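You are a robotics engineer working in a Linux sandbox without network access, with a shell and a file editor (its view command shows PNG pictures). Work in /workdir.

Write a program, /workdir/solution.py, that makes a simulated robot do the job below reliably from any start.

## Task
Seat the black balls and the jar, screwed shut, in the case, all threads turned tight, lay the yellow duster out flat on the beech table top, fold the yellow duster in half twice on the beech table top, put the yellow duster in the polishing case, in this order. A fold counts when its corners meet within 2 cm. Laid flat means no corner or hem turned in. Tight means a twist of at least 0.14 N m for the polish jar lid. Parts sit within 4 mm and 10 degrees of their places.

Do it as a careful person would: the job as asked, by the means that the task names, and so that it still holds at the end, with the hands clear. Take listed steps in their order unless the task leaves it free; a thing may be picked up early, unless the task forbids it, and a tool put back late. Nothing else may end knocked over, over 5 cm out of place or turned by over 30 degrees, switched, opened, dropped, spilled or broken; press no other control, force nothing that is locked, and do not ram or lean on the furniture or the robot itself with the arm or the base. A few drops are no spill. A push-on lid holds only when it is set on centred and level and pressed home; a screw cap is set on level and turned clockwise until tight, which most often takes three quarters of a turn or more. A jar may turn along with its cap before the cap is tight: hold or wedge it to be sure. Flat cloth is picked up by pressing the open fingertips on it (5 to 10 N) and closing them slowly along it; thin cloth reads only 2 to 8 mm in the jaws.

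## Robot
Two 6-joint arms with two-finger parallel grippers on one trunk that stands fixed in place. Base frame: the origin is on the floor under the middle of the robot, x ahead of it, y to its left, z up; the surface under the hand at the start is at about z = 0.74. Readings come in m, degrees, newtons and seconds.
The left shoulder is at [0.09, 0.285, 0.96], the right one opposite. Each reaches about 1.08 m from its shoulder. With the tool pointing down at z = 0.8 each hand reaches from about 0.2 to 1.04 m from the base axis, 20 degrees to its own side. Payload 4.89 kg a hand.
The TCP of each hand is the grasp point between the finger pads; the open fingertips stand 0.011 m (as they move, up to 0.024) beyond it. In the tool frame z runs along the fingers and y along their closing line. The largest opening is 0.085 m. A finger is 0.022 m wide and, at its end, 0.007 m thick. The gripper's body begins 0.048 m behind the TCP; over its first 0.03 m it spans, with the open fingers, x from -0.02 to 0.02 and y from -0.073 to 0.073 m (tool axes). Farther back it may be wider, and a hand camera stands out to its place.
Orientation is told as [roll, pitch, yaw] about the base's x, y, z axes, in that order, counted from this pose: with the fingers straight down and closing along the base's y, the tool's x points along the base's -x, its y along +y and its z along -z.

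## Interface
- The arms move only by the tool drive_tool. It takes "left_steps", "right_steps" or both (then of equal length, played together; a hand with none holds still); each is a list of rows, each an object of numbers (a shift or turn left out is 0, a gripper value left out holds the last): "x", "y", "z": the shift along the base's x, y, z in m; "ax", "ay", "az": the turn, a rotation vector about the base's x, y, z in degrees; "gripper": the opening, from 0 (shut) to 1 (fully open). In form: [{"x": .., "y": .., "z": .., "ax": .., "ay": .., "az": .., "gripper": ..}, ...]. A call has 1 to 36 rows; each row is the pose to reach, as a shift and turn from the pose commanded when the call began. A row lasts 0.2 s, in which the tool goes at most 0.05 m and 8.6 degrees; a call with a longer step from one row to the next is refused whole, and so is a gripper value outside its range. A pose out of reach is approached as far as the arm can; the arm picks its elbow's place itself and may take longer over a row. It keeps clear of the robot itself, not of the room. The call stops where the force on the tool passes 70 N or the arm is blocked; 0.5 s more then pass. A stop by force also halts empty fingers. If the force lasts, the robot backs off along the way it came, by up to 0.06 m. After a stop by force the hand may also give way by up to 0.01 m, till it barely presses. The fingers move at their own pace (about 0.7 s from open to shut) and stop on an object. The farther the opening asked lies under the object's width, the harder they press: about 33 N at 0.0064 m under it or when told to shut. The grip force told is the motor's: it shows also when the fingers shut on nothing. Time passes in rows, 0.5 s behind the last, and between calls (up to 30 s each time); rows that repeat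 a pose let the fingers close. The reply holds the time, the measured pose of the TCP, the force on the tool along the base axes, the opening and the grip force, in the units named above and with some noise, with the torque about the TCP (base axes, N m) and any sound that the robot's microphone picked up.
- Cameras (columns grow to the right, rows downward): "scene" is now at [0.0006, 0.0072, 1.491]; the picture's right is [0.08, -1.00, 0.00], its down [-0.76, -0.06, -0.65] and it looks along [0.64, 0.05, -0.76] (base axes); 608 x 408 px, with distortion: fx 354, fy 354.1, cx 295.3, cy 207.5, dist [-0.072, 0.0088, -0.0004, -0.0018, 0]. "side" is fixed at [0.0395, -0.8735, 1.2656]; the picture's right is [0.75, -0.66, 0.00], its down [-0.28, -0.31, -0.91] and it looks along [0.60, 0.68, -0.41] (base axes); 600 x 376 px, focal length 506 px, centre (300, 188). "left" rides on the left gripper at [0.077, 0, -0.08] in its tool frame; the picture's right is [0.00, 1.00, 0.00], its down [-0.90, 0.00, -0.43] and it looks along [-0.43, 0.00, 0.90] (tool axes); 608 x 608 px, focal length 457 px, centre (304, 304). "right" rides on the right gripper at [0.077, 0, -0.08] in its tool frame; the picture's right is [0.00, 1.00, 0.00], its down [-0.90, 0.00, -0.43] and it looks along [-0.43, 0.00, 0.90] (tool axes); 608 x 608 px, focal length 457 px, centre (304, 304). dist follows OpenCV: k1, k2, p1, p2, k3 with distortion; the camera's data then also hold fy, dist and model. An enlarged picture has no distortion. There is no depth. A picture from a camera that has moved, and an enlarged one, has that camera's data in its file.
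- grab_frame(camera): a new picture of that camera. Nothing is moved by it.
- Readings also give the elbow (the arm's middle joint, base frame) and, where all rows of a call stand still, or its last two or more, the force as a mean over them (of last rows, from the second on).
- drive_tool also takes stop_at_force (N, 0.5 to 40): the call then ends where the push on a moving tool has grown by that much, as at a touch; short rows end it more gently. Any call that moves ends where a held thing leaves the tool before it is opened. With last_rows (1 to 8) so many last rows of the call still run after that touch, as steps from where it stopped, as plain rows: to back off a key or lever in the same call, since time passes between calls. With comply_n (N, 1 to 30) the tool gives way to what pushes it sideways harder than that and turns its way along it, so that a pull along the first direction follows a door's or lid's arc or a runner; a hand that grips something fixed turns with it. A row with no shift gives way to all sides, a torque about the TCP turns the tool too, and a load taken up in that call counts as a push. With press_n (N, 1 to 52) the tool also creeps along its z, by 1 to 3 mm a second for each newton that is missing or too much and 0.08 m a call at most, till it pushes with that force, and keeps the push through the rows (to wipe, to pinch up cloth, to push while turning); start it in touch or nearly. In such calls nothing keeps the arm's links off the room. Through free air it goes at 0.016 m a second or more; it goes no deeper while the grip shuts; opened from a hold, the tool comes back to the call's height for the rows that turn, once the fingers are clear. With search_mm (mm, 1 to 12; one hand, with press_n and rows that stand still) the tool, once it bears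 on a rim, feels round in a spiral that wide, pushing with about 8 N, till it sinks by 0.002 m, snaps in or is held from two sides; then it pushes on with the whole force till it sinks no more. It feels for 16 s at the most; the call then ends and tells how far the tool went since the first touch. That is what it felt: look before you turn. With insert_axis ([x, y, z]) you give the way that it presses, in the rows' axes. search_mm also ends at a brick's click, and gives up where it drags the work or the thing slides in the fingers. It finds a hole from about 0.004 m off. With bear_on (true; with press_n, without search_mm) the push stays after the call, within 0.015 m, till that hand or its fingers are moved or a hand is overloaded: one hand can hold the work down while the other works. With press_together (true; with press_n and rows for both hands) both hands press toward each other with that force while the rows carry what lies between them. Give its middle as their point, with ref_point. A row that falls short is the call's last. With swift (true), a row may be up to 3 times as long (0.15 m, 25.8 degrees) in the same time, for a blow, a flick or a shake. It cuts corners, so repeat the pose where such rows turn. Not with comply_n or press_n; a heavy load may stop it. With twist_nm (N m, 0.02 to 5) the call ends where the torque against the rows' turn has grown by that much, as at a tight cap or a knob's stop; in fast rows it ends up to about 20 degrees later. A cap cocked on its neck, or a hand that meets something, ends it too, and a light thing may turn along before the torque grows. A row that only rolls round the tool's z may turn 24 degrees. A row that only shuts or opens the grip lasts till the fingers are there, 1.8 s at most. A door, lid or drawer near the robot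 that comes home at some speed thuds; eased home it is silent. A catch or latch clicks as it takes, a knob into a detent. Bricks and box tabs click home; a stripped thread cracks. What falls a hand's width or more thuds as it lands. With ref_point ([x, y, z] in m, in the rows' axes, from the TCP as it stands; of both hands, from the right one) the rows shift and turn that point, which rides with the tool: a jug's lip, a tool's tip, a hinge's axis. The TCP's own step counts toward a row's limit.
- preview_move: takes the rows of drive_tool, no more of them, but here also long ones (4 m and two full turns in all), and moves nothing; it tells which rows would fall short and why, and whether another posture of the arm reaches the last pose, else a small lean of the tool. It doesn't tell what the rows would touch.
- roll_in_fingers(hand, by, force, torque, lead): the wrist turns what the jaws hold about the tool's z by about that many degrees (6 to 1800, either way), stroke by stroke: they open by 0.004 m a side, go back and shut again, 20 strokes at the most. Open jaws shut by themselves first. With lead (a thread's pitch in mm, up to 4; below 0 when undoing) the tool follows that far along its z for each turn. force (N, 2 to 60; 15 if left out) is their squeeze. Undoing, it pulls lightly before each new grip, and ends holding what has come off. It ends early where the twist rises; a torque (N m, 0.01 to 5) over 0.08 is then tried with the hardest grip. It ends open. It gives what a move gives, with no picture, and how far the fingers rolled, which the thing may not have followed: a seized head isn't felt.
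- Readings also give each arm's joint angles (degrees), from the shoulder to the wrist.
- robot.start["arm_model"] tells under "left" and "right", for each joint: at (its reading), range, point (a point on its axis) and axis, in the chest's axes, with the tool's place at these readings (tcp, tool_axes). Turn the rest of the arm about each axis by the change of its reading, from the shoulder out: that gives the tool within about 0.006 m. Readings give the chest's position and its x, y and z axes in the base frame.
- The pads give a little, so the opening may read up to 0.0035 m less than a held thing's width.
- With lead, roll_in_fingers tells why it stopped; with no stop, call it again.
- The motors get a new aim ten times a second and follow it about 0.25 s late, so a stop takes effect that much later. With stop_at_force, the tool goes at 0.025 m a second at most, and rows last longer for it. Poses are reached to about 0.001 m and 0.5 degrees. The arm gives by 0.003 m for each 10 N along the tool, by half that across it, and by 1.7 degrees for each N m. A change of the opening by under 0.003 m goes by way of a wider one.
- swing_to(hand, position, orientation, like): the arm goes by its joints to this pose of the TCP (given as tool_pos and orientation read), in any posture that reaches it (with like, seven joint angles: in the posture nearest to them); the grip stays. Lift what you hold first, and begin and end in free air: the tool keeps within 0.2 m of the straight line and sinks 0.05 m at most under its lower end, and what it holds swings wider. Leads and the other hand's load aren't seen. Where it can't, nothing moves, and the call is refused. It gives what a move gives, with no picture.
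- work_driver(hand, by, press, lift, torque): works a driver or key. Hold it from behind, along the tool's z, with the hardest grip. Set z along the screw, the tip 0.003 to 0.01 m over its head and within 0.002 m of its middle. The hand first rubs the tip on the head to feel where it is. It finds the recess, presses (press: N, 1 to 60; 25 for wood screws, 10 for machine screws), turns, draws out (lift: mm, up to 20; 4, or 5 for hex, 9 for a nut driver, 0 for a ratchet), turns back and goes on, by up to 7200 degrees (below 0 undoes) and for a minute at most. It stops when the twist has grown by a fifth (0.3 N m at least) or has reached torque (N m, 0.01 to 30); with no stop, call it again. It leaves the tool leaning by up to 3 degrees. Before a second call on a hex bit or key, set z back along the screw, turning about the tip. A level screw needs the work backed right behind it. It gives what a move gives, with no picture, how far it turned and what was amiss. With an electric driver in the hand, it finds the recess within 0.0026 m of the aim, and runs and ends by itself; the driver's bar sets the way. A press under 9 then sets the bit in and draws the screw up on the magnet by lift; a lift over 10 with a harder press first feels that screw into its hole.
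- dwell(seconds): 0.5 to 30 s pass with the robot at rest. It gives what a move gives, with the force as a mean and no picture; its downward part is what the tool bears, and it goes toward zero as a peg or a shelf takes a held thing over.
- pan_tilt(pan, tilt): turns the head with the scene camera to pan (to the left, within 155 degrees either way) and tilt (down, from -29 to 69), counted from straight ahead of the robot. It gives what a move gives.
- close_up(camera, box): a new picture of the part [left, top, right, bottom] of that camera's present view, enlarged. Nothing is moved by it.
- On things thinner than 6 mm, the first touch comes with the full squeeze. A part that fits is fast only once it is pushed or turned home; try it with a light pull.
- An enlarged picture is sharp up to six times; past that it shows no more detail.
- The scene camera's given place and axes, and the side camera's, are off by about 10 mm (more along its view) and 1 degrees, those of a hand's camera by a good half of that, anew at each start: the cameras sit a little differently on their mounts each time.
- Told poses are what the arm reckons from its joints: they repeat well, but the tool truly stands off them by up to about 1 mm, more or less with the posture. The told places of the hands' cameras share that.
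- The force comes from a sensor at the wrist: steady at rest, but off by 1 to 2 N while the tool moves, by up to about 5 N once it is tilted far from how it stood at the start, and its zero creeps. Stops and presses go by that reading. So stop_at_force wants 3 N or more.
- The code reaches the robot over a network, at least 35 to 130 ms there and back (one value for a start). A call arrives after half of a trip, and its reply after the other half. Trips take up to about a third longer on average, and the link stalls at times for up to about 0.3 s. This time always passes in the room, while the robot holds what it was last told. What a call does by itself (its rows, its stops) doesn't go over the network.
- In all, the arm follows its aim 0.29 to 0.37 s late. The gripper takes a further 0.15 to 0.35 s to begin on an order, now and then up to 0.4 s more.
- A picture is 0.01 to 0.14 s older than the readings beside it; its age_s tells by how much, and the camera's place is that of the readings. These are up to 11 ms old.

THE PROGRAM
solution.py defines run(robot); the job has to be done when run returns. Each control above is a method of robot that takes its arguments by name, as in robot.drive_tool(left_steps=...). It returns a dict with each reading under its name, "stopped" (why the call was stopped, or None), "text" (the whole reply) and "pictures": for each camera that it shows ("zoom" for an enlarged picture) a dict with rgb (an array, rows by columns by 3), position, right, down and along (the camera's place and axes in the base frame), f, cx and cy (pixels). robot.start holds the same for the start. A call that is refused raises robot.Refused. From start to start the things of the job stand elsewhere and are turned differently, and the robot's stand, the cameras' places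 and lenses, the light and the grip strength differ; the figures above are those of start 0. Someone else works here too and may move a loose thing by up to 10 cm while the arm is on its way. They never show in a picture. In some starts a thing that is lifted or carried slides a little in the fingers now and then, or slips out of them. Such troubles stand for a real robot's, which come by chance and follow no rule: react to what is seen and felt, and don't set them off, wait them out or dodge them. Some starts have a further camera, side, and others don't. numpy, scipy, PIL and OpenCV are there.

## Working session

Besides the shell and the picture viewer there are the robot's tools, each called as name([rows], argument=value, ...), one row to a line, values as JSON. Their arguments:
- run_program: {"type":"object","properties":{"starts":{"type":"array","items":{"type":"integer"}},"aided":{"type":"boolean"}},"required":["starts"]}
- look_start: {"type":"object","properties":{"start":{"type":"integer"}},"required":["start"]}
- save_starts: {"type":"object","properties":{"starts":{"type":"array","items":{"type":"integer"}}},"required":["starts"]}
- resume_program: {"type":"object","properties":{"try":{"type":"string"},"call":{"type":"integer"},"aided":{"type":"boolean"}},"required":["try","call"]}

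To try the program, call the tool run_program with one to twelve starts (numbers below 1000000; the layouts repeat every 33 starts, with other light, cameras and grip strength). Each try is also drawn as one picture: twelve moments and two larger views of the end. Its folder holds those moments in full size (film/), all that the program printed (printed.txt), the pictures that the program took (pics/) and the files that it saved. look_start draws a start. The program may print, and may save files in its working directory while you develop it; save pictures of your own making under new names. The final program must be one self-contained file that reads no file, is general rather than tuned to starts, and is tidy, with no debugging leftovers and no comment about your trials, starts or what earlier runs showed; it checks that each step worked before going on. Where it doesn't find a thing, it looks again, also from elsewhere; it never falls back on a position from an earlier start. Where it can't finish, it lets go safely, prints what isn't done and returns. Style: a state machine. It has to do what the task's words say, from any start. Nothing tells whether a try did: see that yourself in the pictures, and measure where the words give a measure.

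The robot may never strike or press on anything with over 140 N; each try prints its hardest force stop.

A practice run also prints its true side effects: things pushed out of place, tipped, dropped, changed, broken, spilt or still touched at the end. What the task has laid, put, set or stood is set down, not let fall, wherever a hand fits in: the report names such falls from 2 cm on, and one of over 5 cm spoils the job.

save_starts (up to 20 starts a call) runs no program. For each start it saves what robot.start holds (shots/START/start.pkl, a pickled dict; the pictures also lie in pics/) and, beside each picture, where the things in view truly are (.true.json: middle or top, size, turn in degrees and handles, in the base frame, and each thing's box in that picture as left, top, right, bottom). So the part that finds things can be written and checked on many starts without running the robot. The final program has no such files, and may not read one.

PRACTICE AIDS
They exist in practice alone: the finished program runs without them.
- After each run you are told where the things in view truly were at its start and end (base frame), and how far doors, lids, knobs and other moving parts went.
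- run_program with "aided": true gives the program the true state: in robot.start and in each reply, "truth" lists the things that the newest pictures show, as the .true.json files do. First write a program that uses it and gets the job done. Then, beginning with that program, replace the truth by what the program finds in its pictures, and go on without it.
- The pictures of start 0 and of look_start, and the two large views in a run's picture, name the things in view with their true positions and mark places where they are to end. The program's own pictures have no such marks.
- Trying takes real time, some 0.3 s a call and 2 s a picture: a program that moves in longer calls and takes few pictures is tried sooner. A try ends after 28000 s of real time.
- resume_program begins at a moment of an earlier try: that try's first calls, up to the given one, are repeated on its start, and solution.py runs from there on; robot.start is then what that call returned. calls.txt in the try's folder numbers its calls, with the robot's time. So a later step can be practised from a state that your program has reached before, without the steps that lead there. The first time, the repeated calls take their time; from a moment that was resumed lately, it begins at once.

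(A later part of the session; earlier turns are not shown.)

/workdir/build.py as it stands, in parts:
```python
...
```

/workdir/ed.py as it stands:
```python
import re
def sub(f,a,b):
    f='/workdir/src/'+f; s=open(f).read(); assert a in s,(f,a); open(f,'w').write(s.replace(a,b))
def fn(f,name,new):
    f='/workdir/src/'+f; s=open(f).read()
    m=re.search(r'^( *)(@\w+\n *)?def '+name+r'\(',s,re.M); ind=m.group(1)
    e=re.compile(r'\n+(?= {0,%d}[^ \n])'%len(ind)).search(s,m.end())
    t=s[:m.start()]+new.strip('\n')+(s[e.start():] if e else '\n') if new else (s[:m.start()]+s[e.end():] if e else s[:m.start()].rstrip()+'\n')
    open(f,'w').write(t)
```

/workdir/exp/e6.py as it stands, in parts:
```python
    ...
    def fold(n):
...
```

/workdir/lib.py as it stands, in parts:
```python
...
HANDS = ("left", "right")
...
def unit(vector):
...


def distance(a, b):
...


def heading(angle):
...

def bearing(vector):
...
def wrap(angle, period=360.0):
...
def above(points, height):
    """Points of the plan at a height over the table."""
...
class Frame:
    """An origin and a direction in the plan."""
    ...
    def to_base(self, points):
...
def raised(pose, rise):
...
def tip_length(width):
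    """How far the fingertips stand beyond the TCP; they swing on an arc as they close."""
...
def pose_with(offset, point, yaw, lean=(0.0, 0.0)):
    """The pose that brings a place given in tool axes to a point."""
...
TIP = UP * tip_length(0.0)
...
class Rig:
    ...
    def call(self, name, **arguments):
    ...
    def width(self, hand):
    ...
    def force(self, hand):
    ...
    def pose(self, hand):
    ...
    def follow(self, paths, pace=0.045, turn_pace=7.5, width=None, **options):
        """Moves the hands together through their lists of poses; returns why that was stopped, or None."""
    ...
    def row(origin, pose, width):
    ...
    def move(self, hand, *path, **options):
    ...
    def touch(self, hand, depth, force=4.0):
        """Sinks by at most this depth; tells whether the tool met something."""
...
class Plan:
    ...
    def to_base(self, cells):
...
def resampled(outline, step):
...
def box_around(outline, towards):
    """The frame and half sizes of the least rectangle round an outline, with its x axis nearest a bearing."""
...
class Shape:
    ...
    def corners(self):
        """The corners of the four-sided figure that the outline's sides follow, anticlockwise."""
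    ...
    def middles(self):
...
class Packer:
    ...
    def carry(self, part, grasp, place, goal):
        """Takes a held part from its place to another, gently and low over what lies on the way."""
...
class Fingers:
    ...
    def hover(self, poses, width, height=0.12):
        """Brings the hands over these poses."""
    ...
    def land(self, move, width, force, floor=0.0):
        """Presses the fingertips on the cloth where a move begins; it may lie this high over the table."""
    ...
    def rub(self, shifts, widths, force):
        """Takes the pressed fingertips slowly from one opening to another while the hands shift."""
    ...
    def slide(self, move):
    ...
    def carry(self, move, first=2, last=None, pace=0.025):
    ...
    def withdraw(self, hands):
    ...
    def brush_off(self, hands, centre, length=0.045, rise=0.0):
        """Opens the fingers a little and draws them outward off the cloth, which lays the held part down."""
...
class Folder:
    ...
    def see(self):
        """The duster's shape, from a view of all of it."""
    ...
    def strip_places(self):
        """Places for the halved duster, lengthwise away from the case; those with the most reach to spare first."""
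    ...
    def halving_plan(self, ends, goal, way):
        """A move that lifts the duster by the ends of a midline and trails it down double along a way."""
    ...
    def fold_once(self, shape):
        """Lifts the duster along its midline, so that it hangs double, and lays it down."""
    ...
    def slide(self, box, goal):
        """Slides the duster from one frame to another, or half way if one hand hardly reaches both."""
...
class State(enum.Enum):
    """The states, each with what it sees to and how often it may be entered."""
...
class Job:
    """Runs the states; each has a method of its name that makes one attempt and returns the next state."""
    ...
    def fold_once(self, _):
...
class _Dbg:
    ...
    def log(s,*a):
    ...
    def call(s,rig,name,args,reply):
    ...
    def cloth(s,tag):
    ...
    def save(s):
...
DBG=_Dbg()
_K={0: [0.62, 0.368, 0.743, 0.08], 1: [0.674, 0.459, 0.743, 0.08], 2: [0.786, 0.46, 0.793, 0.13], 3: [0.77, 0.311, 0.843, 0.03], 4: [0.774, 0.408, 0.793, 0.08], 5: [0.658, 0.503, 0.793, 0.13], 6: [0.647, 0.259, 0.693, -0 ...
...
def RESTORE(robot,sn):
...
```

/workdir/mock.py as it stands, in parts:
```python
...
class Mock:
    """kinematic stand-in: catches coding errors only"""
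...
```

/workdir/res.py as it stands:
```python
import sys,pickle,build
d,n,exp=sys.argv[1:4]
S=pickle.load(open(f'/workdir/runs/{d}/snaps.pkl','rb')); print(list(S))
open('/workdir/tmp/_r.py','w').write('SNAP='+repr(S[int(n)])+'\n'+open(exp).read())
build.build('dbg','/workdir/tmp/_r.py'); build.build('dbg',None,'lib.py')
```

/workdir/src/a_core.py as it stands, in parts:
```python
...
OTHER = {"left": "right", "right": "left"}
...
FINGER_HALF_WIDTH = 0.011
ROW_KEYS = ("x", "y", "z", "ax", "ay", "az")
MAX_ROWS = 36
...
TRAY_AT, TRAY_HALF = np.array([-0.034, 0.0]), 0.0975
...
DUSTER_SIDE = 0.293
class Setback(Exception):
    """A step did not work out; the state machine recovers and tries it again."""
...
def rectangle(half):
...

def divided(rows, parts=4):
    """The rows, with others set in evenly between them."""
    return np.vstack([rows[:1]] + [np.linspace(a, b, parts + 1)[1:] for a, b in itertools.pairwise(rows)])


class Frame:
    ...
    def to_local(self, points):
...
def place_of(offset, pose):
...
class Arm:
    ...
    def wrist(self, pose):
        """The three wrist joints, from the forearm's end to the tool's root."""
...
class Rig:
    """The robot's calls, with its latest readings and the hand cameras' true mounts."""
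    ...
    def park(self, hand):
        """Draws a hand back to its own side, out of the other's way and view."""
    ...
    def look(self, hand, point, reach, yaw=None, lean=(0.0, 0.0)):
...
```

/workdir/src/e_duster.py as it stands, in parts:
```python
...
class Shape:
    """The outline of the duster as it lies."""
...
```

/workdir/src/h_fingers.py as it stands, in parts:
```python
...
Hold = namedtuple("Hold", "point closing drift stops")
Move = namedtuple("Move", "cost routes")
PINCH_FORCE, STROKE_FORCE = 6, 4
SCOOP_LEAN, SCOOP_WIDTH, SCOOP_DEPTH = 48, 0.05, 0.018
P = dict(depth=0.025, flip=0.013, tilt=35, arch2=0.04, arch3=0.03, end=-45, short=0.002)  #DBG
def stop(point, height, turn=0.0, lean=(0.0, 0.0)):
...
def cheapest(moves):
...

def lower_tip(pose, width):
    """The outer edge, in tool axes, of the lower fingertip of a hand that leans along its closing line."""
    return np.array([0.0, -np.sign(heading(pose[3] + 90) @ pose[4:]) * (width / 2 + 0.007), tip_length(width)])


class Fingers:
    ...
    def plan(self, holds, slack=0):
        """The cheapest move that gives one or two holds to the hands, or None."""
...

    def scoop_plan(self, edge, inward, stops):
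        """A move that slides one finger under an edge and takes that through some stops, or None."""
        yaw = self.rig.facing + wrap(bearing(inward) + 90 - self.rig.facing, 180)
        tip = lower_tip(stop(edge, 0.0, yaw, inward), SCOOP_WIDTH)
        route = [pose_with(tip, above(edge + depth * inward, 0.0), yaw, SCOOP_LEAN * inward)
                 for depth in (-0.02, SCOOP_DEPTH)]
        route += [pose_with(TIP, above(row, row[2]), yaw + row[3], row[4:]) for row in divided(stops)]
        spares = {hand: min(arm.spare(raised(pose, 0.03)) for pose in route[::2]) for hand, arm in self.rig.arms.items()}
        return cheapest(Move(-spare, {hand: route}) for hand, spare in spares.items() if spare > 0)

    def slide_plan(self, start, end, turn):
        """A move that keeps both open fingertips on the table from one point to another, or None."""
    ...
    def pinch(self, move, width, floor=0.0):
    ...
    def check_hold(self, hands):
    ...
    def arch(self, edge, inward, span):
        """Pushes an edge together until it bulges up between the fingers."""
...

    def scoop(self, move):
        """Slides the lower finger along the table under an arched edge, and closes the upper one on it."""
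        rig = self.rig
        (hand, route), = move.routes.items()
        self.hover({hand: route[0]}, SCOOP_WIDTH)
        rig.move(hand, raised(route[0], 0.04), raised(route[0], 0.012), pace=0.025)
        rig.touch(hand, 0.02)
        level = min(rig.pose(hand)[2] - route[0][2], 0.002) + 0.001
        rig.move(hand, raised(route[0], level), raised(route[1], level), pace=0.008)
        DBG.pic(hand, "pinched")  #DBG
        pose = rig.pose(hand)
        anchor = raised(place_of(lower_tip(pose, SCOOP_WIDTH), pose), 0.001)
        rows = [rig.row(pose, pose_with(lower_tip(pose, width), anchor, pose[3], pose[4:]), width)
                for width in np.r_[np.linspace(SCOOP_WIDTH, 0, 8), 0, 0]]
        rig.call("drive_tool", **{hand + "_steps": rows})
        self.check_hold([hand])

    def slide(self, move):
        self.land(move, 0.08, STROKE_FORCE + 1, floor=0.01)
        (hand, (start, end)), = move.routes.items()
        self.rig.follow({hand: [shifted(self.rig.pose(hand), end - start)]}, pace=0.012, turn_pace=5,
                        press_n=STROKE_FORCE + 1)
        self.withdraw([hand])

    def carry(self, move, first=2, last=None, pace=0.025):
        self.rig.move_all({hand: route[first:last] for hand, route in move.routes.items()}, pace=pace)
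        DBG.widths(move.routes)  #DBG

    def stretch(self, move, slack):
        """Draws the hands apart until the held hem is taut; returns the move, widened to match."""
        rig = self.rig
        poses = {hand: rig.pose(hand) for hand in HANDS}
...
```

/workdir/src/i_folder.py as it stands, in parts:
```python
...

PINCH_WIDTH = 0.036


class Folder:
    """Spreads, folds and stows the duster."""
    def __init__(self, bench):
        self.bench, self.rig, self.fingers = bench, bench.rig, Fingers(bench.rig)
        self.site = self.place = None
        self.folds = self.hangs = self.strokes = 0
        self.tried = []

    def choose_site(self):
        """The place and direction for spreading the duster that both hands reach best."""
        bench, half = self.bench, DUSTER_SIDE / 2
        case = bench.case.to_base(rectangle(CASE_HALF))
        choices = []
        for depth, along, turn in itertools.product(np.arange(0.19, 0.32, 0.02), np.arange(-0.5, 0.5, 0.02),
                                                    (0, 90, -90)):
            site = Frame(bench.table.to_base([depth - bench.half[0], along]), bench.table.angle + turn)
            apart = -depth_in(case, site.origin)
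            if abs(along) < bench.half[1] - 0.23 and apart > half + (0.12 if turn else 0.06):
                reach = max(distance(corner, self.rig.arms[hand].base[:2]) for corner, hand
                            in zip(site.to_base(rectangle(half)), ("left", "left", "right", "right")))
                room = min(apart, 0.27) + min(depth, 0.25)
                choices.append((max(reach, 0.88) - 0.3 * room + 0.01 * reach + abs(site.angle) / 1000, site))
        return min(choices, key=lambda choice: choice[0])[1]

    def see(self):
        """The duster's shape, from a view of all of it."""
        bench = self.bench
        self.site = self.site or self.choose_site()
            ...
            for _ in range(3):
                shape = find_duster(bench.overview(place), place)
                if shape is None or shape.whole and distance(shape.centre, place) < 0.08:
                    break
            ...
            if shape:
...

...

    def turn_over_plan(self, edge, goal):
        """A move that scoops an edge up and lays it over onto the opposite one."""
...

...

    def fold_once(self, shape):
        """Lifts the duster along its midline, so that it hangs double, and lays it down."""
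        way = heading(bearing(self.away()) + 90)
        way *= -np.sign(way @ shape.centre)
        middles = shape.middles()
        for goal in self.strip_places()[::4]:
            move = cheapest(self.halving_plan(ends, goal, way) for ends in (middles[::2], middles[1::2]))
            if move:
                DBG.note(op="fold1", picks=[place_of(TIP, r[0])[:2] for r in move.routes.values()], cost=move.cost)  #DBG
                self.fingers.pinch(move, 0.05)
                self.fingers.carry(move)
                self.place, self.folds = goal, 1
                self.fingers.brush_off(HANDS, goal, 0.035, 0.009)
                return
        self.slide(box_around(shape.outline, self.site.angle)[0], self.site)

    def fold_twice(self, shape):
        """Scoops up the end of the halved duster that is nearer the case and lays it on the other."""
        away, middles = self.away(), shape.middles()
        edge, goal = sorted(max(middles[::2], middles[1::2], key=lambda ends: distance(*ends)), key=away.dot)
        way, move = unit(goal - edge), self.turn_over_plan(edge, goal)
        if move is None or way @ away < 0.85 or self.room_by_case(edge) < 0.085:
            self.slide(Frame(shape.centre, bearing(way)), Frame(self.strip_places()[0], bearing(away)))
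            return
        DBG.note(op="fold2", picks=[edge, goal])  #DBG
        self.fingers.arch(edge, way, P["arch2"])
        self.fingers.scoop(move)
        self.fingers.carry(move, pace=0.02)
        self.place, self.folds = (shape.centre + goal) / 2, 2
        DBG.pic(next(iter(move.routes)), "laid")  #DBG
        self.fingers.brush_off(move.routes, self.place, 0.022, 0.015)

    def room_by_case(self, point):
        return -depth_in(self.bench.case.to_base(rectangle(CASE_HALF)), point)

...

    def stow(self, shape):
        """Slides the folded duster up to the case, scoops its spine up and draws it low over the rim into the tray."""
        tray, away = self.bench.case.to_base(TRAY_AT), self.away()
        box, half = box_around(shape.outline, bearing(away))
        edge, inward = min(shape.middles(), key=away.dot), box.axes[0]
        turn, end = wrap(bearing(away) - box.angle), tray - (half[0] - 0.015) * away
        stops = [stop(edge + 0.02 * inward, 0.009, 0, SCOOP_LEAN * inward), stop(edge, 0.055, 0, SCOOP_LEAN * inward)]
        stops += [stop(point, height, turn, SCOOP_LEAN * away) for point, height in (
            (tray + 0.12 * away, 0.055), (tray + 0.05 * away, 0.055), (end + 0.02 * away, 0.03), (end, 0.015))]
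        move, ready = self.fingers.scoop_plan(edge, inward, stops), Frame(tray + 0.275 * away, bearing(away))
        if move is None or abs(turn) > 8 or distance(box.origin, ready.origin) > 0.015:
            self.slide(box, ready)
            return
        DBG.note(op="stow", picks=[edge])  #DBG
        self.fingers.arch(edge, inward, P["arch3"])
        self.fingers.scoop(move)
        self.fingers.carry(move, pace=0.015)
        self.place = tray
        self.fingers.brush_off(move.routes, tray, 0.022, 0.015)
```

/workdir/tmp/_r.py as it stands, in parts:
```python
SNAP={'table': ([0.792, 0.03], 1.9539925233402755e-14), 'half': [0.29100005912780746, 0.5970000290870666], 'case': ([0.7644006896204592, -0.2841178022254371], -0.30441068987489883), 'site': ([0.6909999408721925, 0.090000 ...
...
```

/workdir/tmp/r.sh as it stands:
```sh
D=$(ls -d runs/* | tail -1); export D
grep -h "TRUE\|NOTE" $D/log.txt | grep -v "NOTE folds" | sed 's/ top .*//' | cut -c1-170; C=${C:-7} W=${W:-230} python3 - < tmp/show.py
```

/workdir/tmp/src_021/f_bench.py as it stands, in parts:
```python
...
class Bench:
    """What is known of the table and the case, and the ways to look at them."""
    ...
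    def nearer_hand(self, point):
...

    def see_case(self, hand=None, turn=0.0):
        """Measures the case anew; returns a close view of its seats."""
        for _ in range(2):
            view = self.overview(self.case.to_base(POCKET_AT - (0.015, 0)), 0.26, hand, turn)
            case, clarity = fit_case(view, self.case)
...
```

View /workdir/tmp/m.png

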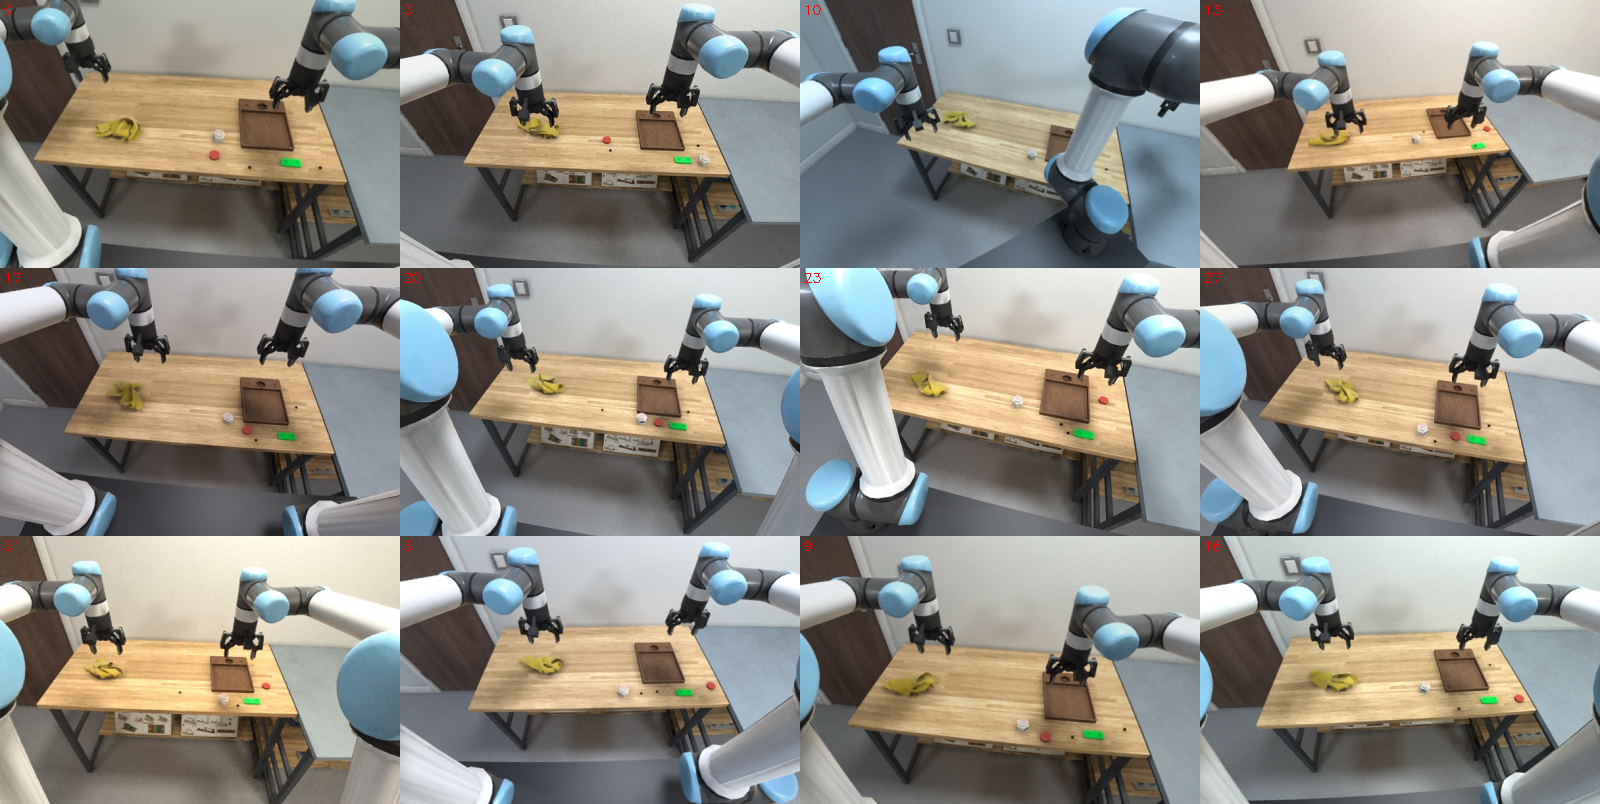

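```bash
cd /workdir && cat > exp/e20.py <<'E'
PINCH_FORCE=8
def run(robot):
    rig,b,f=RESTORE(robot,SNAP); F=f.fingers
    try:
        sh=f.see(); H='right'; p=np.array([.703,-.036])
        T=lambda: np.array(rig.readings[H+'_ft_torque'])
        for tilt in (0,-1,1,-.4,.4):
            a=pose_with(TIP,above(p,0),90,(tilt,0))
            if tilt==0: F.hover({H:a},.05)
            rig.move(H,raised(a,.004)); t0=T(); rig.touch(H,.01); o=[]
            for N in (4,8):
                rig.call('drive_tool',right_steps=[{'z':0}]*6,press_n=N); o+=[rig.force(H)[2],T()-t0]
            DBG.log('NOTE tilt',tilt,rig.pose(H)[4],*o); rig.follow({H:[raised(rig.pose(H),.005)]})
        F.withdraw([H])
        f.fold_once(sh); sh=f.see(); H='left'; arm=rig.arms[H]
        M=sorted(sh.middles(),key=lambda m:m[1]); L=distance(M[0],M[3]); w=unit(M[3]-M[0]); out=b.table.axes[1]; way=-out
        brink=b.table.to_base([-.13,b.half[1]]); OV=.028
        f.slide(Frame(M[3]-.09*w,bearing(w)),Frame(brink+(OV-.09)*out,bearing(out))); f.place=brink-.12*out
        sh=f.see(); M=sorted(sh.middles(),key=lambda m:m[1]); DBG.log('NOTE L',L,distance(M[0],M[3]),M[3]-brink)
        yaw=wrap(bearing(way)+90,180); lean=58*way; W=.04; e=M[3]+way*((brink-M[3])@way)
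        pad=lambda wd: np.array([0,-np.sign(heading(yaw+90)@way)*wd/2,tip_length(wd)])
        at=lambda o,h,wd=W: pose_with(pad(wd),above(e+o*out,h),yaw,lean)
        F.hover({H:at(.05,-.012)},W); rig.move(H,at(.05,-.012),pace=.02); DBG.pic(H,'laid')
        rig.move(H,at(.008,-.012),at(.005,0),pace=.008); DBG.pic(H,'laid'); o=rig.pose(H)
        rig.call('drive_tool',left_steps=[rig.row(o,at(.005,.001,wd),wd) for wd in np.r_[np.linspace(W,0,8),0,0]]); DBG.pic(H,'laid'); DBG.pics[-1]['lab']=str(rig.width(H))
        q=e+.005*out; d=L-distance(q,M[0]); run=M[0]-d*way-q; DBG.log('NOTE depth',d)
        arc=((0,0,58),(0.04,0.12,45),(0.2,0.28,25),(0.5,0.38,0),(0.8,0.28,-25),(0.98,0.11,-45),(1,0,-52))
        R=[pose_with(TIP,above(q+a*run,.009+h*np.linalg.norm(run)),yaw,t*way) for a,h,t in arc]
        rig.move(H,*R,pace=.02); DBG.pic(H,'laid'); F.brush_off([H],q,.028,.015); f.place=M[0]+.07*out; f.see()
    finally: DBG.save()
E
python3 res.py 018_start78 182 exp/e20.py
```

```text
[110, 125, 144, 163, 182, 200, 216, 238]
```

resume_program(try="018_start78", call=182, aided=true)

```text
start 78: the program ran to its end; ended at 516 s after 77 calls; force stops 0; side effects: none; picture: runs/028_start78/film.png
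truly, at the start (base frame, m): polish jar middle [0.708, -0.464, 0.763], turned -115.0 degrees; black ball middle [0.599, -0.207, 0.746], turned -95.0 degrees; black ball middle [0.578, -0.326, 0.751], turned -79.0 degrees; polish jar lid middle [0.672, -0.104, 0.746], turned -151.0 degrees; yellow duster middle [0.776, 0.351, 0.762], its own corners [[0.786, 0.357, 0.74], [0.767, 0.25, 0.742], [0.723, 0.362, 0.765], [0.825, 0.466, 0.741]], 23% lying open; beech table top top [0.793, 0.03, 0.74], turned 90.0 degrees; polishing case top [0.729, -0.285, 0.745], turned -90.0 degrees; ball rest middle [0.571, -0.306, 0.744], turned 23.0 degrees; polishing case middle [0.763, -0.285, 0.75], turned -90.0 degrees
truly, at the end (base frame, m): polish jar middle [0.856, -0.285, 0.767], turned -92.0 degrees; black ball middle [0.599, -0.207, 0.746], turned -95.0 degrees; black ball middle [0.578, -0.326, 0.751], turned -79.0 degrees; polish jar lid middle [0.856, -0.285, 0.788], turned 105.0 degrees; yellow duster middle [0.656, 0.421, 0.744], its own corners [[0.71, 0.354, 0.743], [0.714, 0.352, 0.744], [0.723, 0.344, 0.759], [0.739, 0.364, 0.753]], 26% lying open; beech table top top [0.793, 0.03, 0.74], turned 90.0 degrees; polishing case top [0.73, -0.285, 0.745], turned -90.0 degrees; ball rest middle [0.571, -0.306, 0.744], turned 23.0 degrees
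```

```bash
cd /workdir && C=4 W=330 bash tmp/r.sh | grep -v pinched
```

```text
#3 t373.3 TRUE seen [[0.837, -0.05, 0.753], [0.832, 0.24, 0.752], [0.55, 0.236, 0.748], [0.551, -0.052, 0.741]] open 0.9800
#9 t388.7 NOTE tilt 0 -0.1005 4.1000 [-0.02, 0.01, 0.02] 7.6000 [0.02, 0.04, 0.02]
#14 t395.7 NOTE tilt -1 -0.5000 3.8000 [-0.12, -0.01, -0.04] 7.5000 [-0.1, -0.2, -0.03]
#19 t402.7 NOTE tilt 1 0.4000 3.7000 [-0.02, 0.1, 0.04] 9.4000 [-0.08, 0.34, 0.06]
#24 t409.6 NOTE tilt -0.4000 0.1000 3.8000 [-0.05, 0.01, 0.01] 7.9000 [-0.04, 0.07, 0.01]
#29 t416.7 NOTE tilt 0.4000 0.0993 3.9000 [0.01, 0.09, 0.03] 8.6000 [0.02, 0.14, 0.04]
#31 t419.0 NOTE op fold1 picks [[0.696, 0.2235], [0.7028, -0.0361]] cost 0.3698
#46 t465.4 TRUE seen [[0.675, -0.018, 0.755], [0.669, 0.269, 0.753], [0.688, 0.285, 0.748], [0.71, -0.008, 0.753]] open 0.5300
#46 t465.4 NOTE op slide cost 0.0000
#61 t492.2 TRUE seen [[0.702, 0.354, 0.754], [0.712, 0.643, 0.748], [0.729, 0.657, 0.734], [0.738, 0.363, 0.753]] open 0.5300
#61 t492.2 NOTE L 0.2981 0.2924 [-0.0011, 0.0207]
#64 t497.7 TRUE laid [[0.702, 0.354, 0.754], [0.712, 0.643, 0.748], [0.729, 0.657, 0.734], [0.738, 0.363, 0.753]] open 0.5300
#66 t500.1 TRUE laid [[0.702, 0.354, 0.754], [0.711, 0.642, 0.752], [0.724, 0.656, 0.734], [0.738, 0.363, 0.753]] open 0.5200
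#68 t502.9 TRUE laid [[0.704, 0.36, 0.754], [0.707, 0.646, 0.758], [0.713, 0.655, 0.722], [0.739, 0.369, 0.753]] open 0.5100
#68 t502.9 NOTE depth 0.0214
#70 t508.5 TRUE laid [[0.711, 0.359, 0.742], [0.71, 0.361, 0.751], [0.711, 0.381, 0.781], [0.739, 0.369, 0.753]] open 0.2600
#76 t516.4 TRUE seen [[0.71, 0.354, 0.743], [0.714, 0.352, 0.744], [0.723, 0.344, 0.759], [0.739, 0.364, 0.753]] open 0.2600
```

View /workdir/tmp/m.png

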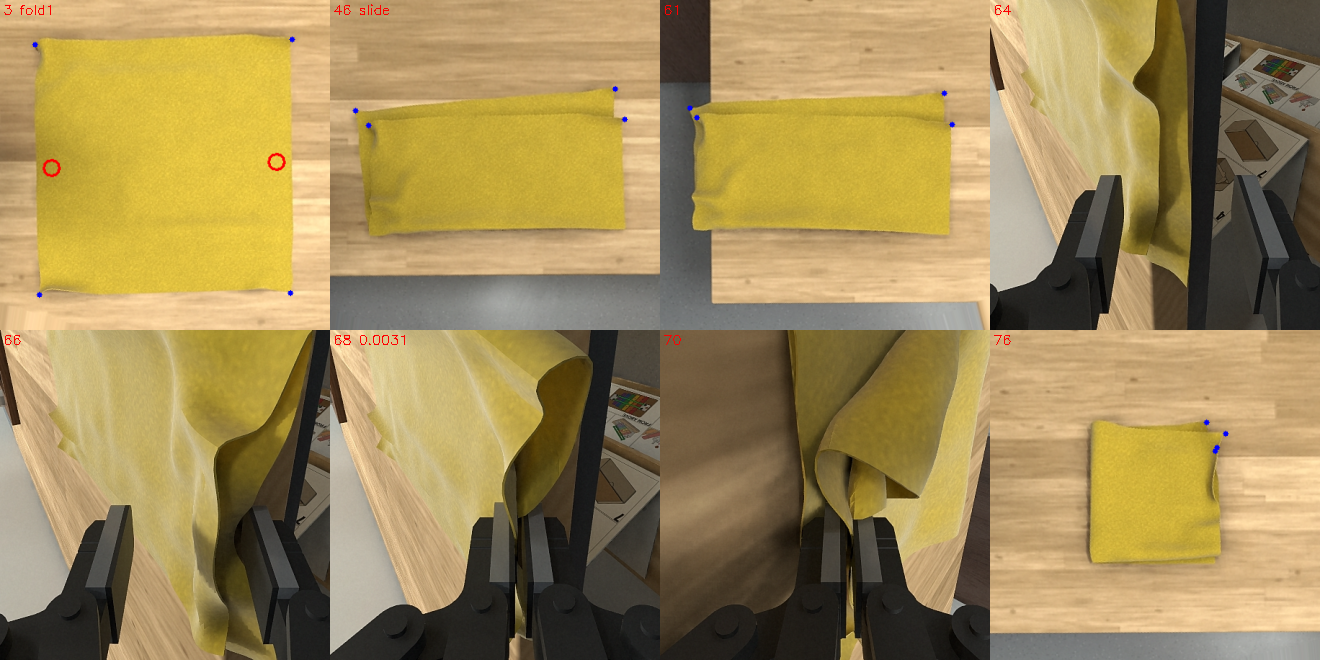

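```bash
cd /workdir && cat > exp/e21.py <<'E'
PINCH_FORCE=8
def run(robot):
    rig,b,f=RESTORE(robot,SNAP); F=f.fingers
    def pics(t):
        for h in HANDS: DBG.pic(h,'laid'); DBG.pics[-1]['lab']=t
    def side(t): rig.call('grab_frame',camera='scene'); DBG.pics[-1]['tag']='side '+t; DBG.cloth(t)
    try:
        sh=f.see(); M=sorted(sh.middles(),key=lambda m:m[1]); goal=f.strip_places()[0]; DBG.log('NOTE',sh.corners(),goal)
        m=f.halving_plan(np.array([M[0],M[3]]),goal,np.array([-1.,0]))
        F.land(m,.05,8); pics('landed'); z={h:np.zeros(2) for h in HANDS}
        F.rub(z,(.05,.025),8); pics('half'); F.rub(z,(.025,0),8); pics('shut')
        F.carry(m,last=11); side('hang'); F.carry(m,first=11); pics('laid'); F.brush_off(HANDS,goal,.035,.009); f.place=goal; f.see()
    finally: DBG.save()
E
python3 res.py 018_start78 182 exp/e21.py
```

```text
[110, 125, 144, 163, 182, 200, 216, 238]
```

resume_program(try="018_start78", call=182, aided=true)

```text
start 78: the program ran to its end; ended at 417 s after 29 calls; force stops 0; side effects: none; picture: runs/029_start78/film.png
truly, at the start (base frame, m): polish jar middle [0.708, -0.464, 0.763], turned -115.0 degrees; black ball middle [0.599, -0.207, 0.746], turned -95.0 degrees; black ball middle [0.578, -0.326, 0.751], turned -79.0 degrees; polish jar lid middle [0.672, -0.104, 0.746], turned -151.0 degrees; yellow duster middle [0.776, 0.351, 0.762], its own corners [[0.786, 0.357, 0.74], [0.767, 0.25, 0.742], [0.723, 0.362, 0.765], [0.825, 0.466, 0.741]], 23% lying open; beech table top top [0.793, 0.03, 0.74], turned 90.0 degrees; polishing case top [0.729, -0.285, 0.745], turned -90.0 degrees; ball rest middle [0.571, -0.306, 0.744], turned 23.0 degrees; polishing case middle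 [0.763, -0.285, 0.75], turned -90.0 degrees
truly, at the end (base frame, m): polish jar middle [0.856, -0.285, 0.767], turned -92.0 degrees; black ball middle [0.599, -0.207, 0.746], turned -95.0 degrees; black ball middle [0.578, -0.326, 0.751], turned -79.0 degrees; polish jar lid middle [0.856, -0.285, 0.788], turned 105.0 degrees; yellow duster middle [0.619, 0.126, 0.744], its own corners [[0.676, -0.018, 0.757], [0.671, 0.27, 0.754], [0.689, 0.273, 0.747], [0.68, -0.022, 0.747]], 46% lying open; beech table top top [0.793, 0.03, 0.74], turned 90.0 degrees; polishing case top [0.73, -0.285, 0.745], turned -90.0 degrees; ball rest middle [0.571, -0.306, 0.744], turned 23.0 degrees
```

```bash
cd /workdir && C=6 W=270 bash tmp/r.sh | cut -d' ' -f3- | uniq
```

```text
TRUE seen [[0.837, -0.05, 0.753], [0.832, 0.24, 0.752], [0.55, 0.236, 0.748], [0.551, -0.052, 0.741]] open 0.9800
NOTE [[0.8408, 0.2424], [0.5503, 0.2387], [0.5562, -0.0544], [0.8503, -0.0518]] [0.621, 0.1259]
TRUE laid [[0.837, -0.05, 0.753], [0.832, 0.24, 0.752], [0.55, 0.236, 0.748], [0.551, -0.052, 0.741]] open 0.9800
TRUE laid [[0.826, -0.051, 0.753], [0.822, 0.24, 0.752], [0.56, 0.24, 0.745], [0.562, -0.053, 0.741]] open 0.9200
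TRUE laid [[0.817, -0.049, 0.753], [0.806, 0.241, 0.752], [0.586, 0.249, 0.743], [0.567, -0.044, 0.741]] open 0.8200
TRUE hang [[0.737, -0.021, 0.785], [0.733, 0.269, 0.787], [0.719, 0.273, 0.774], [0.732, -0.016, 0.782]] open 0.1100
TRUE laid [[0.675, -0.017, 0.757], [0.671, 0.271, 0.753], [0.689, 0.273, 0.746], [0.68, -0.022, 0.746]] open 0.4600
TRUE seen [[0.676, -0.018, 0.757], [0.671, 0.27, 0.754], [0.689, 0.273, 0.747], [0.68, -0.022, 0.747]] open 0.4600
```

View /workdir/tmp/m.png

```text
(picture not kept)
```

```bash
cd /workdir && python3 - <<'E'
from ed import *
F='i_folder.py'; H='h_fingers.py'
fn(F,'strip_places','')
fn(F,'turn_over_plan','''
    def turn_over_plan(self, brink, length):
        """A move that takes the end that overhangs at a brink and lays it on the other, this far in."""
        start, held = brink.to_base([BRINK_GAP, 0]), DUSTER_SIDE - length - BRINK_GAP
        run = length + BRINK_GAP - held - P["short"]
        arc = ((0, 0, 1), (0.04, 0.12, 0.8), (0.2, 0.28, 0.45), (0.5, 0.38, 0), (0.8, 0.28, -0.45),
               (0.98, 0.11, -0.8), (1, 0, -0.95))
        stops = [stop(start - along * run * brink.axes[0], 0.009 + rise * run, lean=-tilt * CLAMP_LEAN * brink.axes[0])
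                 for along, rise, tilt in arc]
        approach = [above(brink.to_base([out, 0]), height)
                    for out, height in ((0.042, -0.014), (0.012, -0.012), (BRINK_GAP, 0.002))]
        return self.fingers.edge_plan(approach, stops)

    def choose_brink(self):
        """A place on the table's edge, facing outward, from which a hand can make the second fold."""
        bench, choices = self.bench, []
        for turn, along in itertools.product((90, 180, 270), np.arange(-0.49, 0.5, 0.02)):
            depth, width = bench.half[::-1] if turn % 180 else bench.half
            side = Frame(bench.table.origin, bench.table.angle + turn)
            brink = Frame(side.to_base([depth, along]), side.angle)
            if abs(along) < width - 0.105 and self.room_by_case(brink.to_base([-0.2, 0])) > 0.22:
                move = self.turn_over_plan(brink, DUSTER_SIDE - OVERHANG)
                if move:
                    detour = distance(brink.origin, self.site.origin) + abs(brink.axes[0] @ self.site.axes[0])
                    choices.append((max(move.cost, -0.04) + 0.1 * detour, brink))
        if not choices:
            raise Setback("no edge of the table is in reach")
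        return min(choices, key=lambda choice: choice[0])[1]
''')
fn(F,'halving_plan','''
    def halving_plan(self, ends):
        """A move that lifts the duster by the ends of a midline and trails it down double on the site."""
        line, way = unit(ends[1] - ends[0]), -self.site.axes[0]
        swing, holds = wrap(bearing(way) + 90 - bearing(line), 180), []
        for point in (ends[0] + 0.017 * line, ends[1] - 0.017 * line):
            end = self.site.origin + 0.06 * way + heading(bearing(line) + swing) * (line @ (point - ends.mean(axis=0)))
            stops = [stop(point, 0.06), stop(point, 0.175)] + [
                stop(end - back * way, height, swing, -tilt * P["tilt"] * way) for back, height, tilt in (
                    (0.185, 0.175, 0), (0.185, 0.145, 0), (0.08, 0.088, 0.7), (0.025, 0.024, 1), (0, 0.004, 1))]
            holds.append(Hold(point, bearing(line) + 90, 0.0, stops))
        return self.fingers.plan(holds)
''')
fn(F,'fold_once','''
    def fold_once(self, shape):
        """Lifts the duster along its midline, so that it hangs double, and lays it down."""
        middles = midpoints(shape.outline[cdist(shape.corners(), shape.outline).argmin(axis=1)])
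        move = cheapest(self.halving_plan(ends) for ends in (middles[::2], middles[1::2]))
        if move is None:
            self.slide(box_around(shape.outline, self.site.angle)[0], self.site)
            return
        DBG.note(op="fold1", picks=[place_of(TIP, r[0])[:2] for r in move.routes.values()], cost=move.cost)  #DBG
        self.fingers.pinch(move, P["foldw"])
        self.fingers.carry(move)
        self.place, self.folds = self.site.origin, 1
        self.fingers.brush_off(HANDS, self.place, 0.03, 0.009)
''')
fn(F,'fold_twice','''
    def fold_twice(self, shape):
        """Slides one end of the halved duster over the table's edge, takes it there and lays it on the other."""
        brink, middles = self.choose_brink(), midpoints(shape.corners())
        inner, outer = sorted(max(middles[::2], middles[1::2], key=lambda ends: distance(*ends)), key=brink.axes[0].dot)
        way, length = unit(outer - inner), -brink.to_local(inner)[0]
        move = self.turn_over_plan(Frame(inner + length * way, bearing(way)), length)
        if move is None or abs(wrap(bearing(way) - brink.angle)) > 6 or abs(length + OVERHANG - DUSTER_SIDE) > 0.007:
            self.slide(Frame(inner + (DUSTER_SIDE - 0.1) * way, bearing(way)),
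                       Frame(brink.to_base([OVERHANG - 0.1, 0]), brink.angle))
            return
        DBG.note(op="fold2", picks=[inner, outer])  #DBG
        self.fingers.clamp(move)
        self.fingers.carry(move, first=3, pace=0.02)
        self.place, self.folds, self.spine = inner + DUSTER_SIDE / 4 * way, 2, bearing(way)
        DBG.pic(next(iter(move.routes)), "laid")  #DBG
        self.fingers.brush_off(move.routes, self.place, 0.028, 0.015)
''')
fn(F,'slide','''
    def slide(self, start, goal):
        """Slides the duster from one frame to another, or part of the way if one hand hardly reaches both."""
        plans = []
        for share in (1.0, 0.7, 0.5, 0.3):
            shift, turn = share * (goal.origin - start.origin), share * wrap(goal.angle - start.angle)
            move = self.fingers.slide_plan(start.origin, start.origin + shift, turn)
            plans.append((move.cost - share if move else np.inf, move, shift, turn))
        _, move, shift, turn = min(plans, key=lambda plan: plan[0])
        DBG.note(op="slide", cost=move and move.cost)  #DBG
        self.fingers.slide(move)
        self.place = Frame(start.origin + shift, start.angle + turn).to_base(start.to_local(self.place))
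        self.spine += turn
''')
fn(F,'stow','''
    def stow(self, shape):
        """Slides the folded duster up to the case, scoops its spine up and draws it low over the rim into the tray."""
        tray, away = self.bench.case.to_base(TRAY_AT), self.away()
        box, half = box_around(shape.outline, self.spine)
        edge, inward = max(midpoints(shape.corners()), key=box.axes[0].dot), -box.axes[0]
        ready, end = Frame(tray + 0.275 * away, bearing(-away)), tray - (half[0] - 0.015) * away
        turn = wrap(ready.angle - box.angle)
        stops = [stop(edge + 0.02 * inward, 0.009, 0, SCOOP_LEAN * inward), stop(edge, 0.055, 0, SCOOP_LEAN * inward)]
        stops += [stop(point, height, turn, SCOOP_LEAN * away) for point, height in (
            (tray + 0.12 * away, 0.055), (tray + 0.05 * away, 0.055), (end + 0.02 * away, 0.03), (end, 0.015))]
        move = self.fingers.edge_plan(above([edge - 0.016 * inward, edge + P["scoop"] * inward], 0.0052), stops)
        if move is None or abs(turn) > 8 or distance(box.origin, ready.origin) > 0.015:
            self.slide(box, ready)
            return
        DBG.note(op="stow", picks=[edge])  #DBG
        self.fingers.arch(edge, inward, P["arch"])
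        self.fingers.scoop(move)
        self.fingers.carry(move, pace=0.015)
        self.place = tray
        self.fingers.brush_off(move.routes, tray, 0.022, 0.015)
''')
sub(F,'PINCH_WIDTH = 0.036','PINCH_WIDTH = 0.036\nOVERHANG, BRINK_GAP = 0.028, 0.005\nCLAMP_LEAN, SCOOP_LEAN = 54, 48')
sub(F,'self.folds = self.hangs = self.strokes = 0','self.folds = self.hangs = self.strokes = self.spine = 0')
sub(F,'bench.overview(place), place)','bench.overview(place, 0.52, lean=-12), place)')
fn('f_bench.py','overview','''
    def overview(self, point, reach, turn=0.0, lean=0.0):
        """A view of a point of the table by the nearer hand, turned and leaning outward by so much."""
        hand = self.nearer_hand(point)
        azimuth = self.rig.arms[hand].azimuth(point)
        self.rig.park(OTHER[hand])
        return self.rig.look(hand, above(point, 0.0), reach, azimuth + turn, lean * heading(azimuth))
''')
sub('f_bench.py','def see_case(self, hand=None, turn=0.0)','def see_case(self)'); sub('f_bench.py',', 0.26, hand, turn)',', 0.26)')
fn('e_duster.py','middles','')
sub('a_core.py','def divided(','''def midpoints(corners):
    return (corners + np.roll(corners, 1, axis=0)) / 2


def divided(''')
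sub(H,'PINCH_FORCE, STROKE_FORCE = 6, 4\nSCOOP_LEAN, SCOOP_WIDTH, SCOOP_DEPTH = 48, 0.05, 0.018','PINCH_FORCE, STROKE_FORCE = 7, 4\nEDGE_WIDTH = 0.045')
import re
s=open('src/'+H).read(); s=re.sub(r'P = dict.*','P = dict(depth=0.025, flip=0.013, tilt=35, arch=0.04, scoop=0.026, short=0.008, foldw=0.032)  #DBG',s); open('src/'+H,'w').write(s)
fn(H,'lower_tip','''
def lower_tip(yaw, lean, width):
    """The end, in tool axes, of the lower pad of a hand that leans along its closing line."""
    return np.array([0.0, -np.sign(heading(yaw + 90) @ lean) * width / 2, tip_length(width)])
''')
fn(H,'scoop_plan','''
    def edge_plan(self, approach, stops):
        """A move that leads the lower fingertip under an edge and takes that through some stops, or None."""
        moves, lean = [], stops[0][4:]
        for hand, arm in self.rig.arms.items():
            yaw = arm.azimuth(approach[0]) + wrap(bearing(lean) + 90 - arm.azimuth(approach[0]), 180)
            route = [pose_with(lower_tip(yaw, lean, EDGE_WIDTH), point, yaw, lean) for point in approach]
            route += [pose_with(TIP, above(row, row[2]), yaw + row[3], row[4:]) for row in divided(stops, 2)]
            spare = min(map(arm.spare, route))
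            if spare > 0 and min(math.hypot(*joint[:2]) for joint in arm.wrist(route[0])) > TRUNK_ROOM:
                moves.append(Move(-spare, {hand: route}))
        return cheapest(moves)
''')
fn(H,'scoop','''
    def scoop(self, move):
        """Slides the lower finger along the table under an arched edge, and takes hold."""
        rig = self.rig
        (hand, route), = move.routes.items()
        self.hover({hand: route[0]}, EDGE_WIDTH)
        rig.move(hand, raised(route[0], 0.04), raised(route[0], 0.012), pace=0.025)
        rig.touch(hand, 0.02)
        level = min(rig.pose(hand)[2] - route[0][2], 0.002) + 0.001
        rig.move(hand, raised(route[0], level), raised(route[1], level), pace=0.008)
        self.close_down(hand)

    def clamp(self, move):
        """Brings the lower finger up under an overhanging edge, and takes hold."""
        (hand, route), = move.routes.items()
        self.hover({hand: route[0]}, EDGE_WIDTH)
        self.rig.move(hand, raised(route[0], 0.04), route[0], pace=0.02)
        self.rig.move(hand, *route[1:3], pace=0.007)
        self.close_down(hand)

    def close_down(self, hand):
        """Shuts the upper finger on the lower one, which keeps its place."""
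        DBG.pic(hand, "pinched")  #DBG
        pose = self.rig.pose(hand)
        yaw, lean = pose[3], pose[4:]
        anchor = raised(place_of(lower_tip(yaw, lean, EDGE_WIDTH), pose), 0.001)
        rows = [self.rig.row(pose, pose_with(lower_tip(yaw, lean, width), anchor, yaw, lean), width)
                for width in np.r_[np.linspace(EDGE_WIDTH, 0, 10), 0, 0]]
        self.rig.call("drive_tool", **{hand + "_steps": rows})
        self.check_hold([hand])
''')
sub('a_core.py','ROW_KEYS =','TRUNK_ROOM = 0.33\nROW_KEYS =')
E
python3 build.py dbg
cat > tmp/d.py <<'E'
from an import *
from mock import Mock
import time,lib
for s in (0,31,10,17,23,13,20,6,3):
    k=lib._K[s]; ang=-45*(s==10); tb=Frame(k[2:],ang); cs=tb.to_base([-.03,-.315])
    rig=Rig(Mock(s));b=Bench(rig);f=Folder(b);b.table=tb;b.half=np.array([.287,.595]);b.case=Frame(cs,ang);rig.facing=ang
    f.site=f.choose_site();f.place=f.site.origin;C=f.site.to_base(rectangle(.146));o=[s]
    def do(g,C):
        DBG.seen={}; f.place=C.mean(0)
        try: g(Shape(resampled(C,.001)))
        except Setback as e: o.append(str(e))
        o.append('%s:%.1f'%(DBG.seen.get('op'),DBG.seen.get('cost') or 0)); return DBG.seen.get('op')
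    do(f.fold_once,C); br=f.choose_brink(); m=f.turn_over_plan(br,.265); o+=[tb.to_local(br.origin).round(2),list(m.routes),round(m.cost,3)]
    while do(f.fold_twice,Frame(f.place,f.site.angle+f.spine).to_base(rectangle(np.array([.073,.146]))))=='slide' and len(o)<14: pass
    while do(f.stow,Frame(f.place,f.spine).to_base(rectangle(.073)))=='slide' and len(o)<16: pass
    print(*o)
E
python3 - < tmp/d.py
```

```text
0 fold1:0.4 [-0.05  0.6 ] ['left'] -0.084 slide:0.0 fold2:0.0 slide:0.0 stow:0.0Traceback (most recent call last):
  File "<stdin>", line 13, in <module>
  File "/workdir/lib.py", line 1513, in choose_brink
    raise Setback("no edge of the table is in reach")
lib.Setback: no edge of the table is in reach
```

```bash
cd /workdir && python3 - <<'E'
from an import *
from mock import Mock
import lib
rig=Rig(Mock(0)); arm=rig.arms['left']
for s in (31,20,14,2,23):
    k=lib._K[s]; tb=Frame(k[2:],0)
    for lean in (54,45,38):
        o=[]
        for x in (-.17,-.19):
          for out,h in ((.042,-.014),(.012,-.012)):
            l=np.array([0,-lean]); o.append(round(arm.spare(pose_with(lower_tip(0,l,.045),above(tb.to_base([x,.595+out]),h),0,l)),3).item())
        print(s,lean,o)
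E
```

```text
31 54 [-0.011, 0.008, 0.005, 0.024]
31 45 [0.018, 0.036, 0.034, 0.052]
31 38 [0.039, 0.056, 0.055, 0.073]
20 54 [0.028, 0.047, 0.043, 0.063]
20 45 [0.057, 0.076, 0.072, 0.092]
20 38 [0.079, 0.097, 0.095, 0.113]
14 54 [0.099, 0.118, 0.114, 0.134]
14 45 [0.128, 0.147, 0.143, 0.163]
14 38 [0.15, 0.168, 0.166, 0.184]
2 54 [0.1, 0.122, 0.114, 0.136]
2 45 [0.132, 0.153, 0.146, 0.167]
2 38 [0.156, 0.176, 0.171, 0.191]
23 54 [0.096, 0.119, 0.109, 0.132]
23 45 [0.129, 0.152, 0.142, 0.166]
23 38 [0.156, 0.178, 0.169, 0.192]
```

```bash
cd /workdir && python3 - <<'E'
from ed import *
F='i_folder.py'
sub(F,'\nCLAMP_LEAN, SCOOP_LEAN = 54, 48','\nEDGE_LEAN = 49'); sub(F,'CLAMP_LEAN','EDGE_LEAN'); sub(F,'SCOOP_LEAN','EDGE_LEAN')
sub(F,'(0.042, -0.014)','(0.034, -0.016)'); sub(F,'np.arange(-0.49, 0.5, 0.02)','np.arange(-0.5, 0.5, 0.02)'); sub(F,'width - 0.105','width - 0.1')
sub(F,'(0.98, 0.11, -0.8), (1, 0, -0.95)','(0.98, 0.11, -0.9), (1, 0, -1.05)')
E
python3 build.py dbg; python3 - < tmp/d.py
cat > exp/full.py <<'E'
def run(robot):
    job=Job(robot); DBG.rig=job.rig; DBG.on=True
    def hook(j,s):
        if j.rig.readings['time']>1500 and s is State.SPREAD: raise SystemExit
    DBG.hook=hook
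    try: job.run()
    except SystemExit: print('CUT')
    finally: DBG.save()
E
python3 build.py dbg exp/full.py
```

```text
0 fold1:0.4 [-0.06  0.6 ] ['left'] -0.113 slide:0.0 fold2:0.0 slide:0.0 stow:0.0
31 fold1:0.4 [-0.18  0.6 ] ['left'] -0.018 slide:0.0 fold2:0.0 slide:0.0 stow:0.0
10 fold1:0.1 [-0.29  0.14] ['right'] -0.043 slide:0.0 fold2:0.0 slide:0.0 stow:0.0
17 fold1:0.3 [-0.04  0.6 ] ['left'] -0.207 slide:0.0 fold2:0.0 slide:0.0 stow:0.0
23 fold1:0.3 [-0.1  0.6] ['left'] -0.073 slide:0.0 fold2:0.0 slide:0.0 stow:0.0
13 fold1:0.3 [-0.1  0.6] ['left'] -0.082 slide:0.0 fold2:0.0 slide:0.0 slide:0.0 stow:0.0
20 fold1:0.4 [-0.16  0.6 ] ['left'] -0.041 slide:0.0 fold2:0.0 slide:0.0 stow:0.0
6 fold1:0.3 [-0.04  0.6 ] ['left'] -0.197 slide:0.0 fold2:0.0 slide:0.0 stow:0.0
3 fold1:0.3 [-0.1  0.6] ['left'] -0.094 slide:0.0 fold2:0.0 slide:0.0 stow:0.0
```

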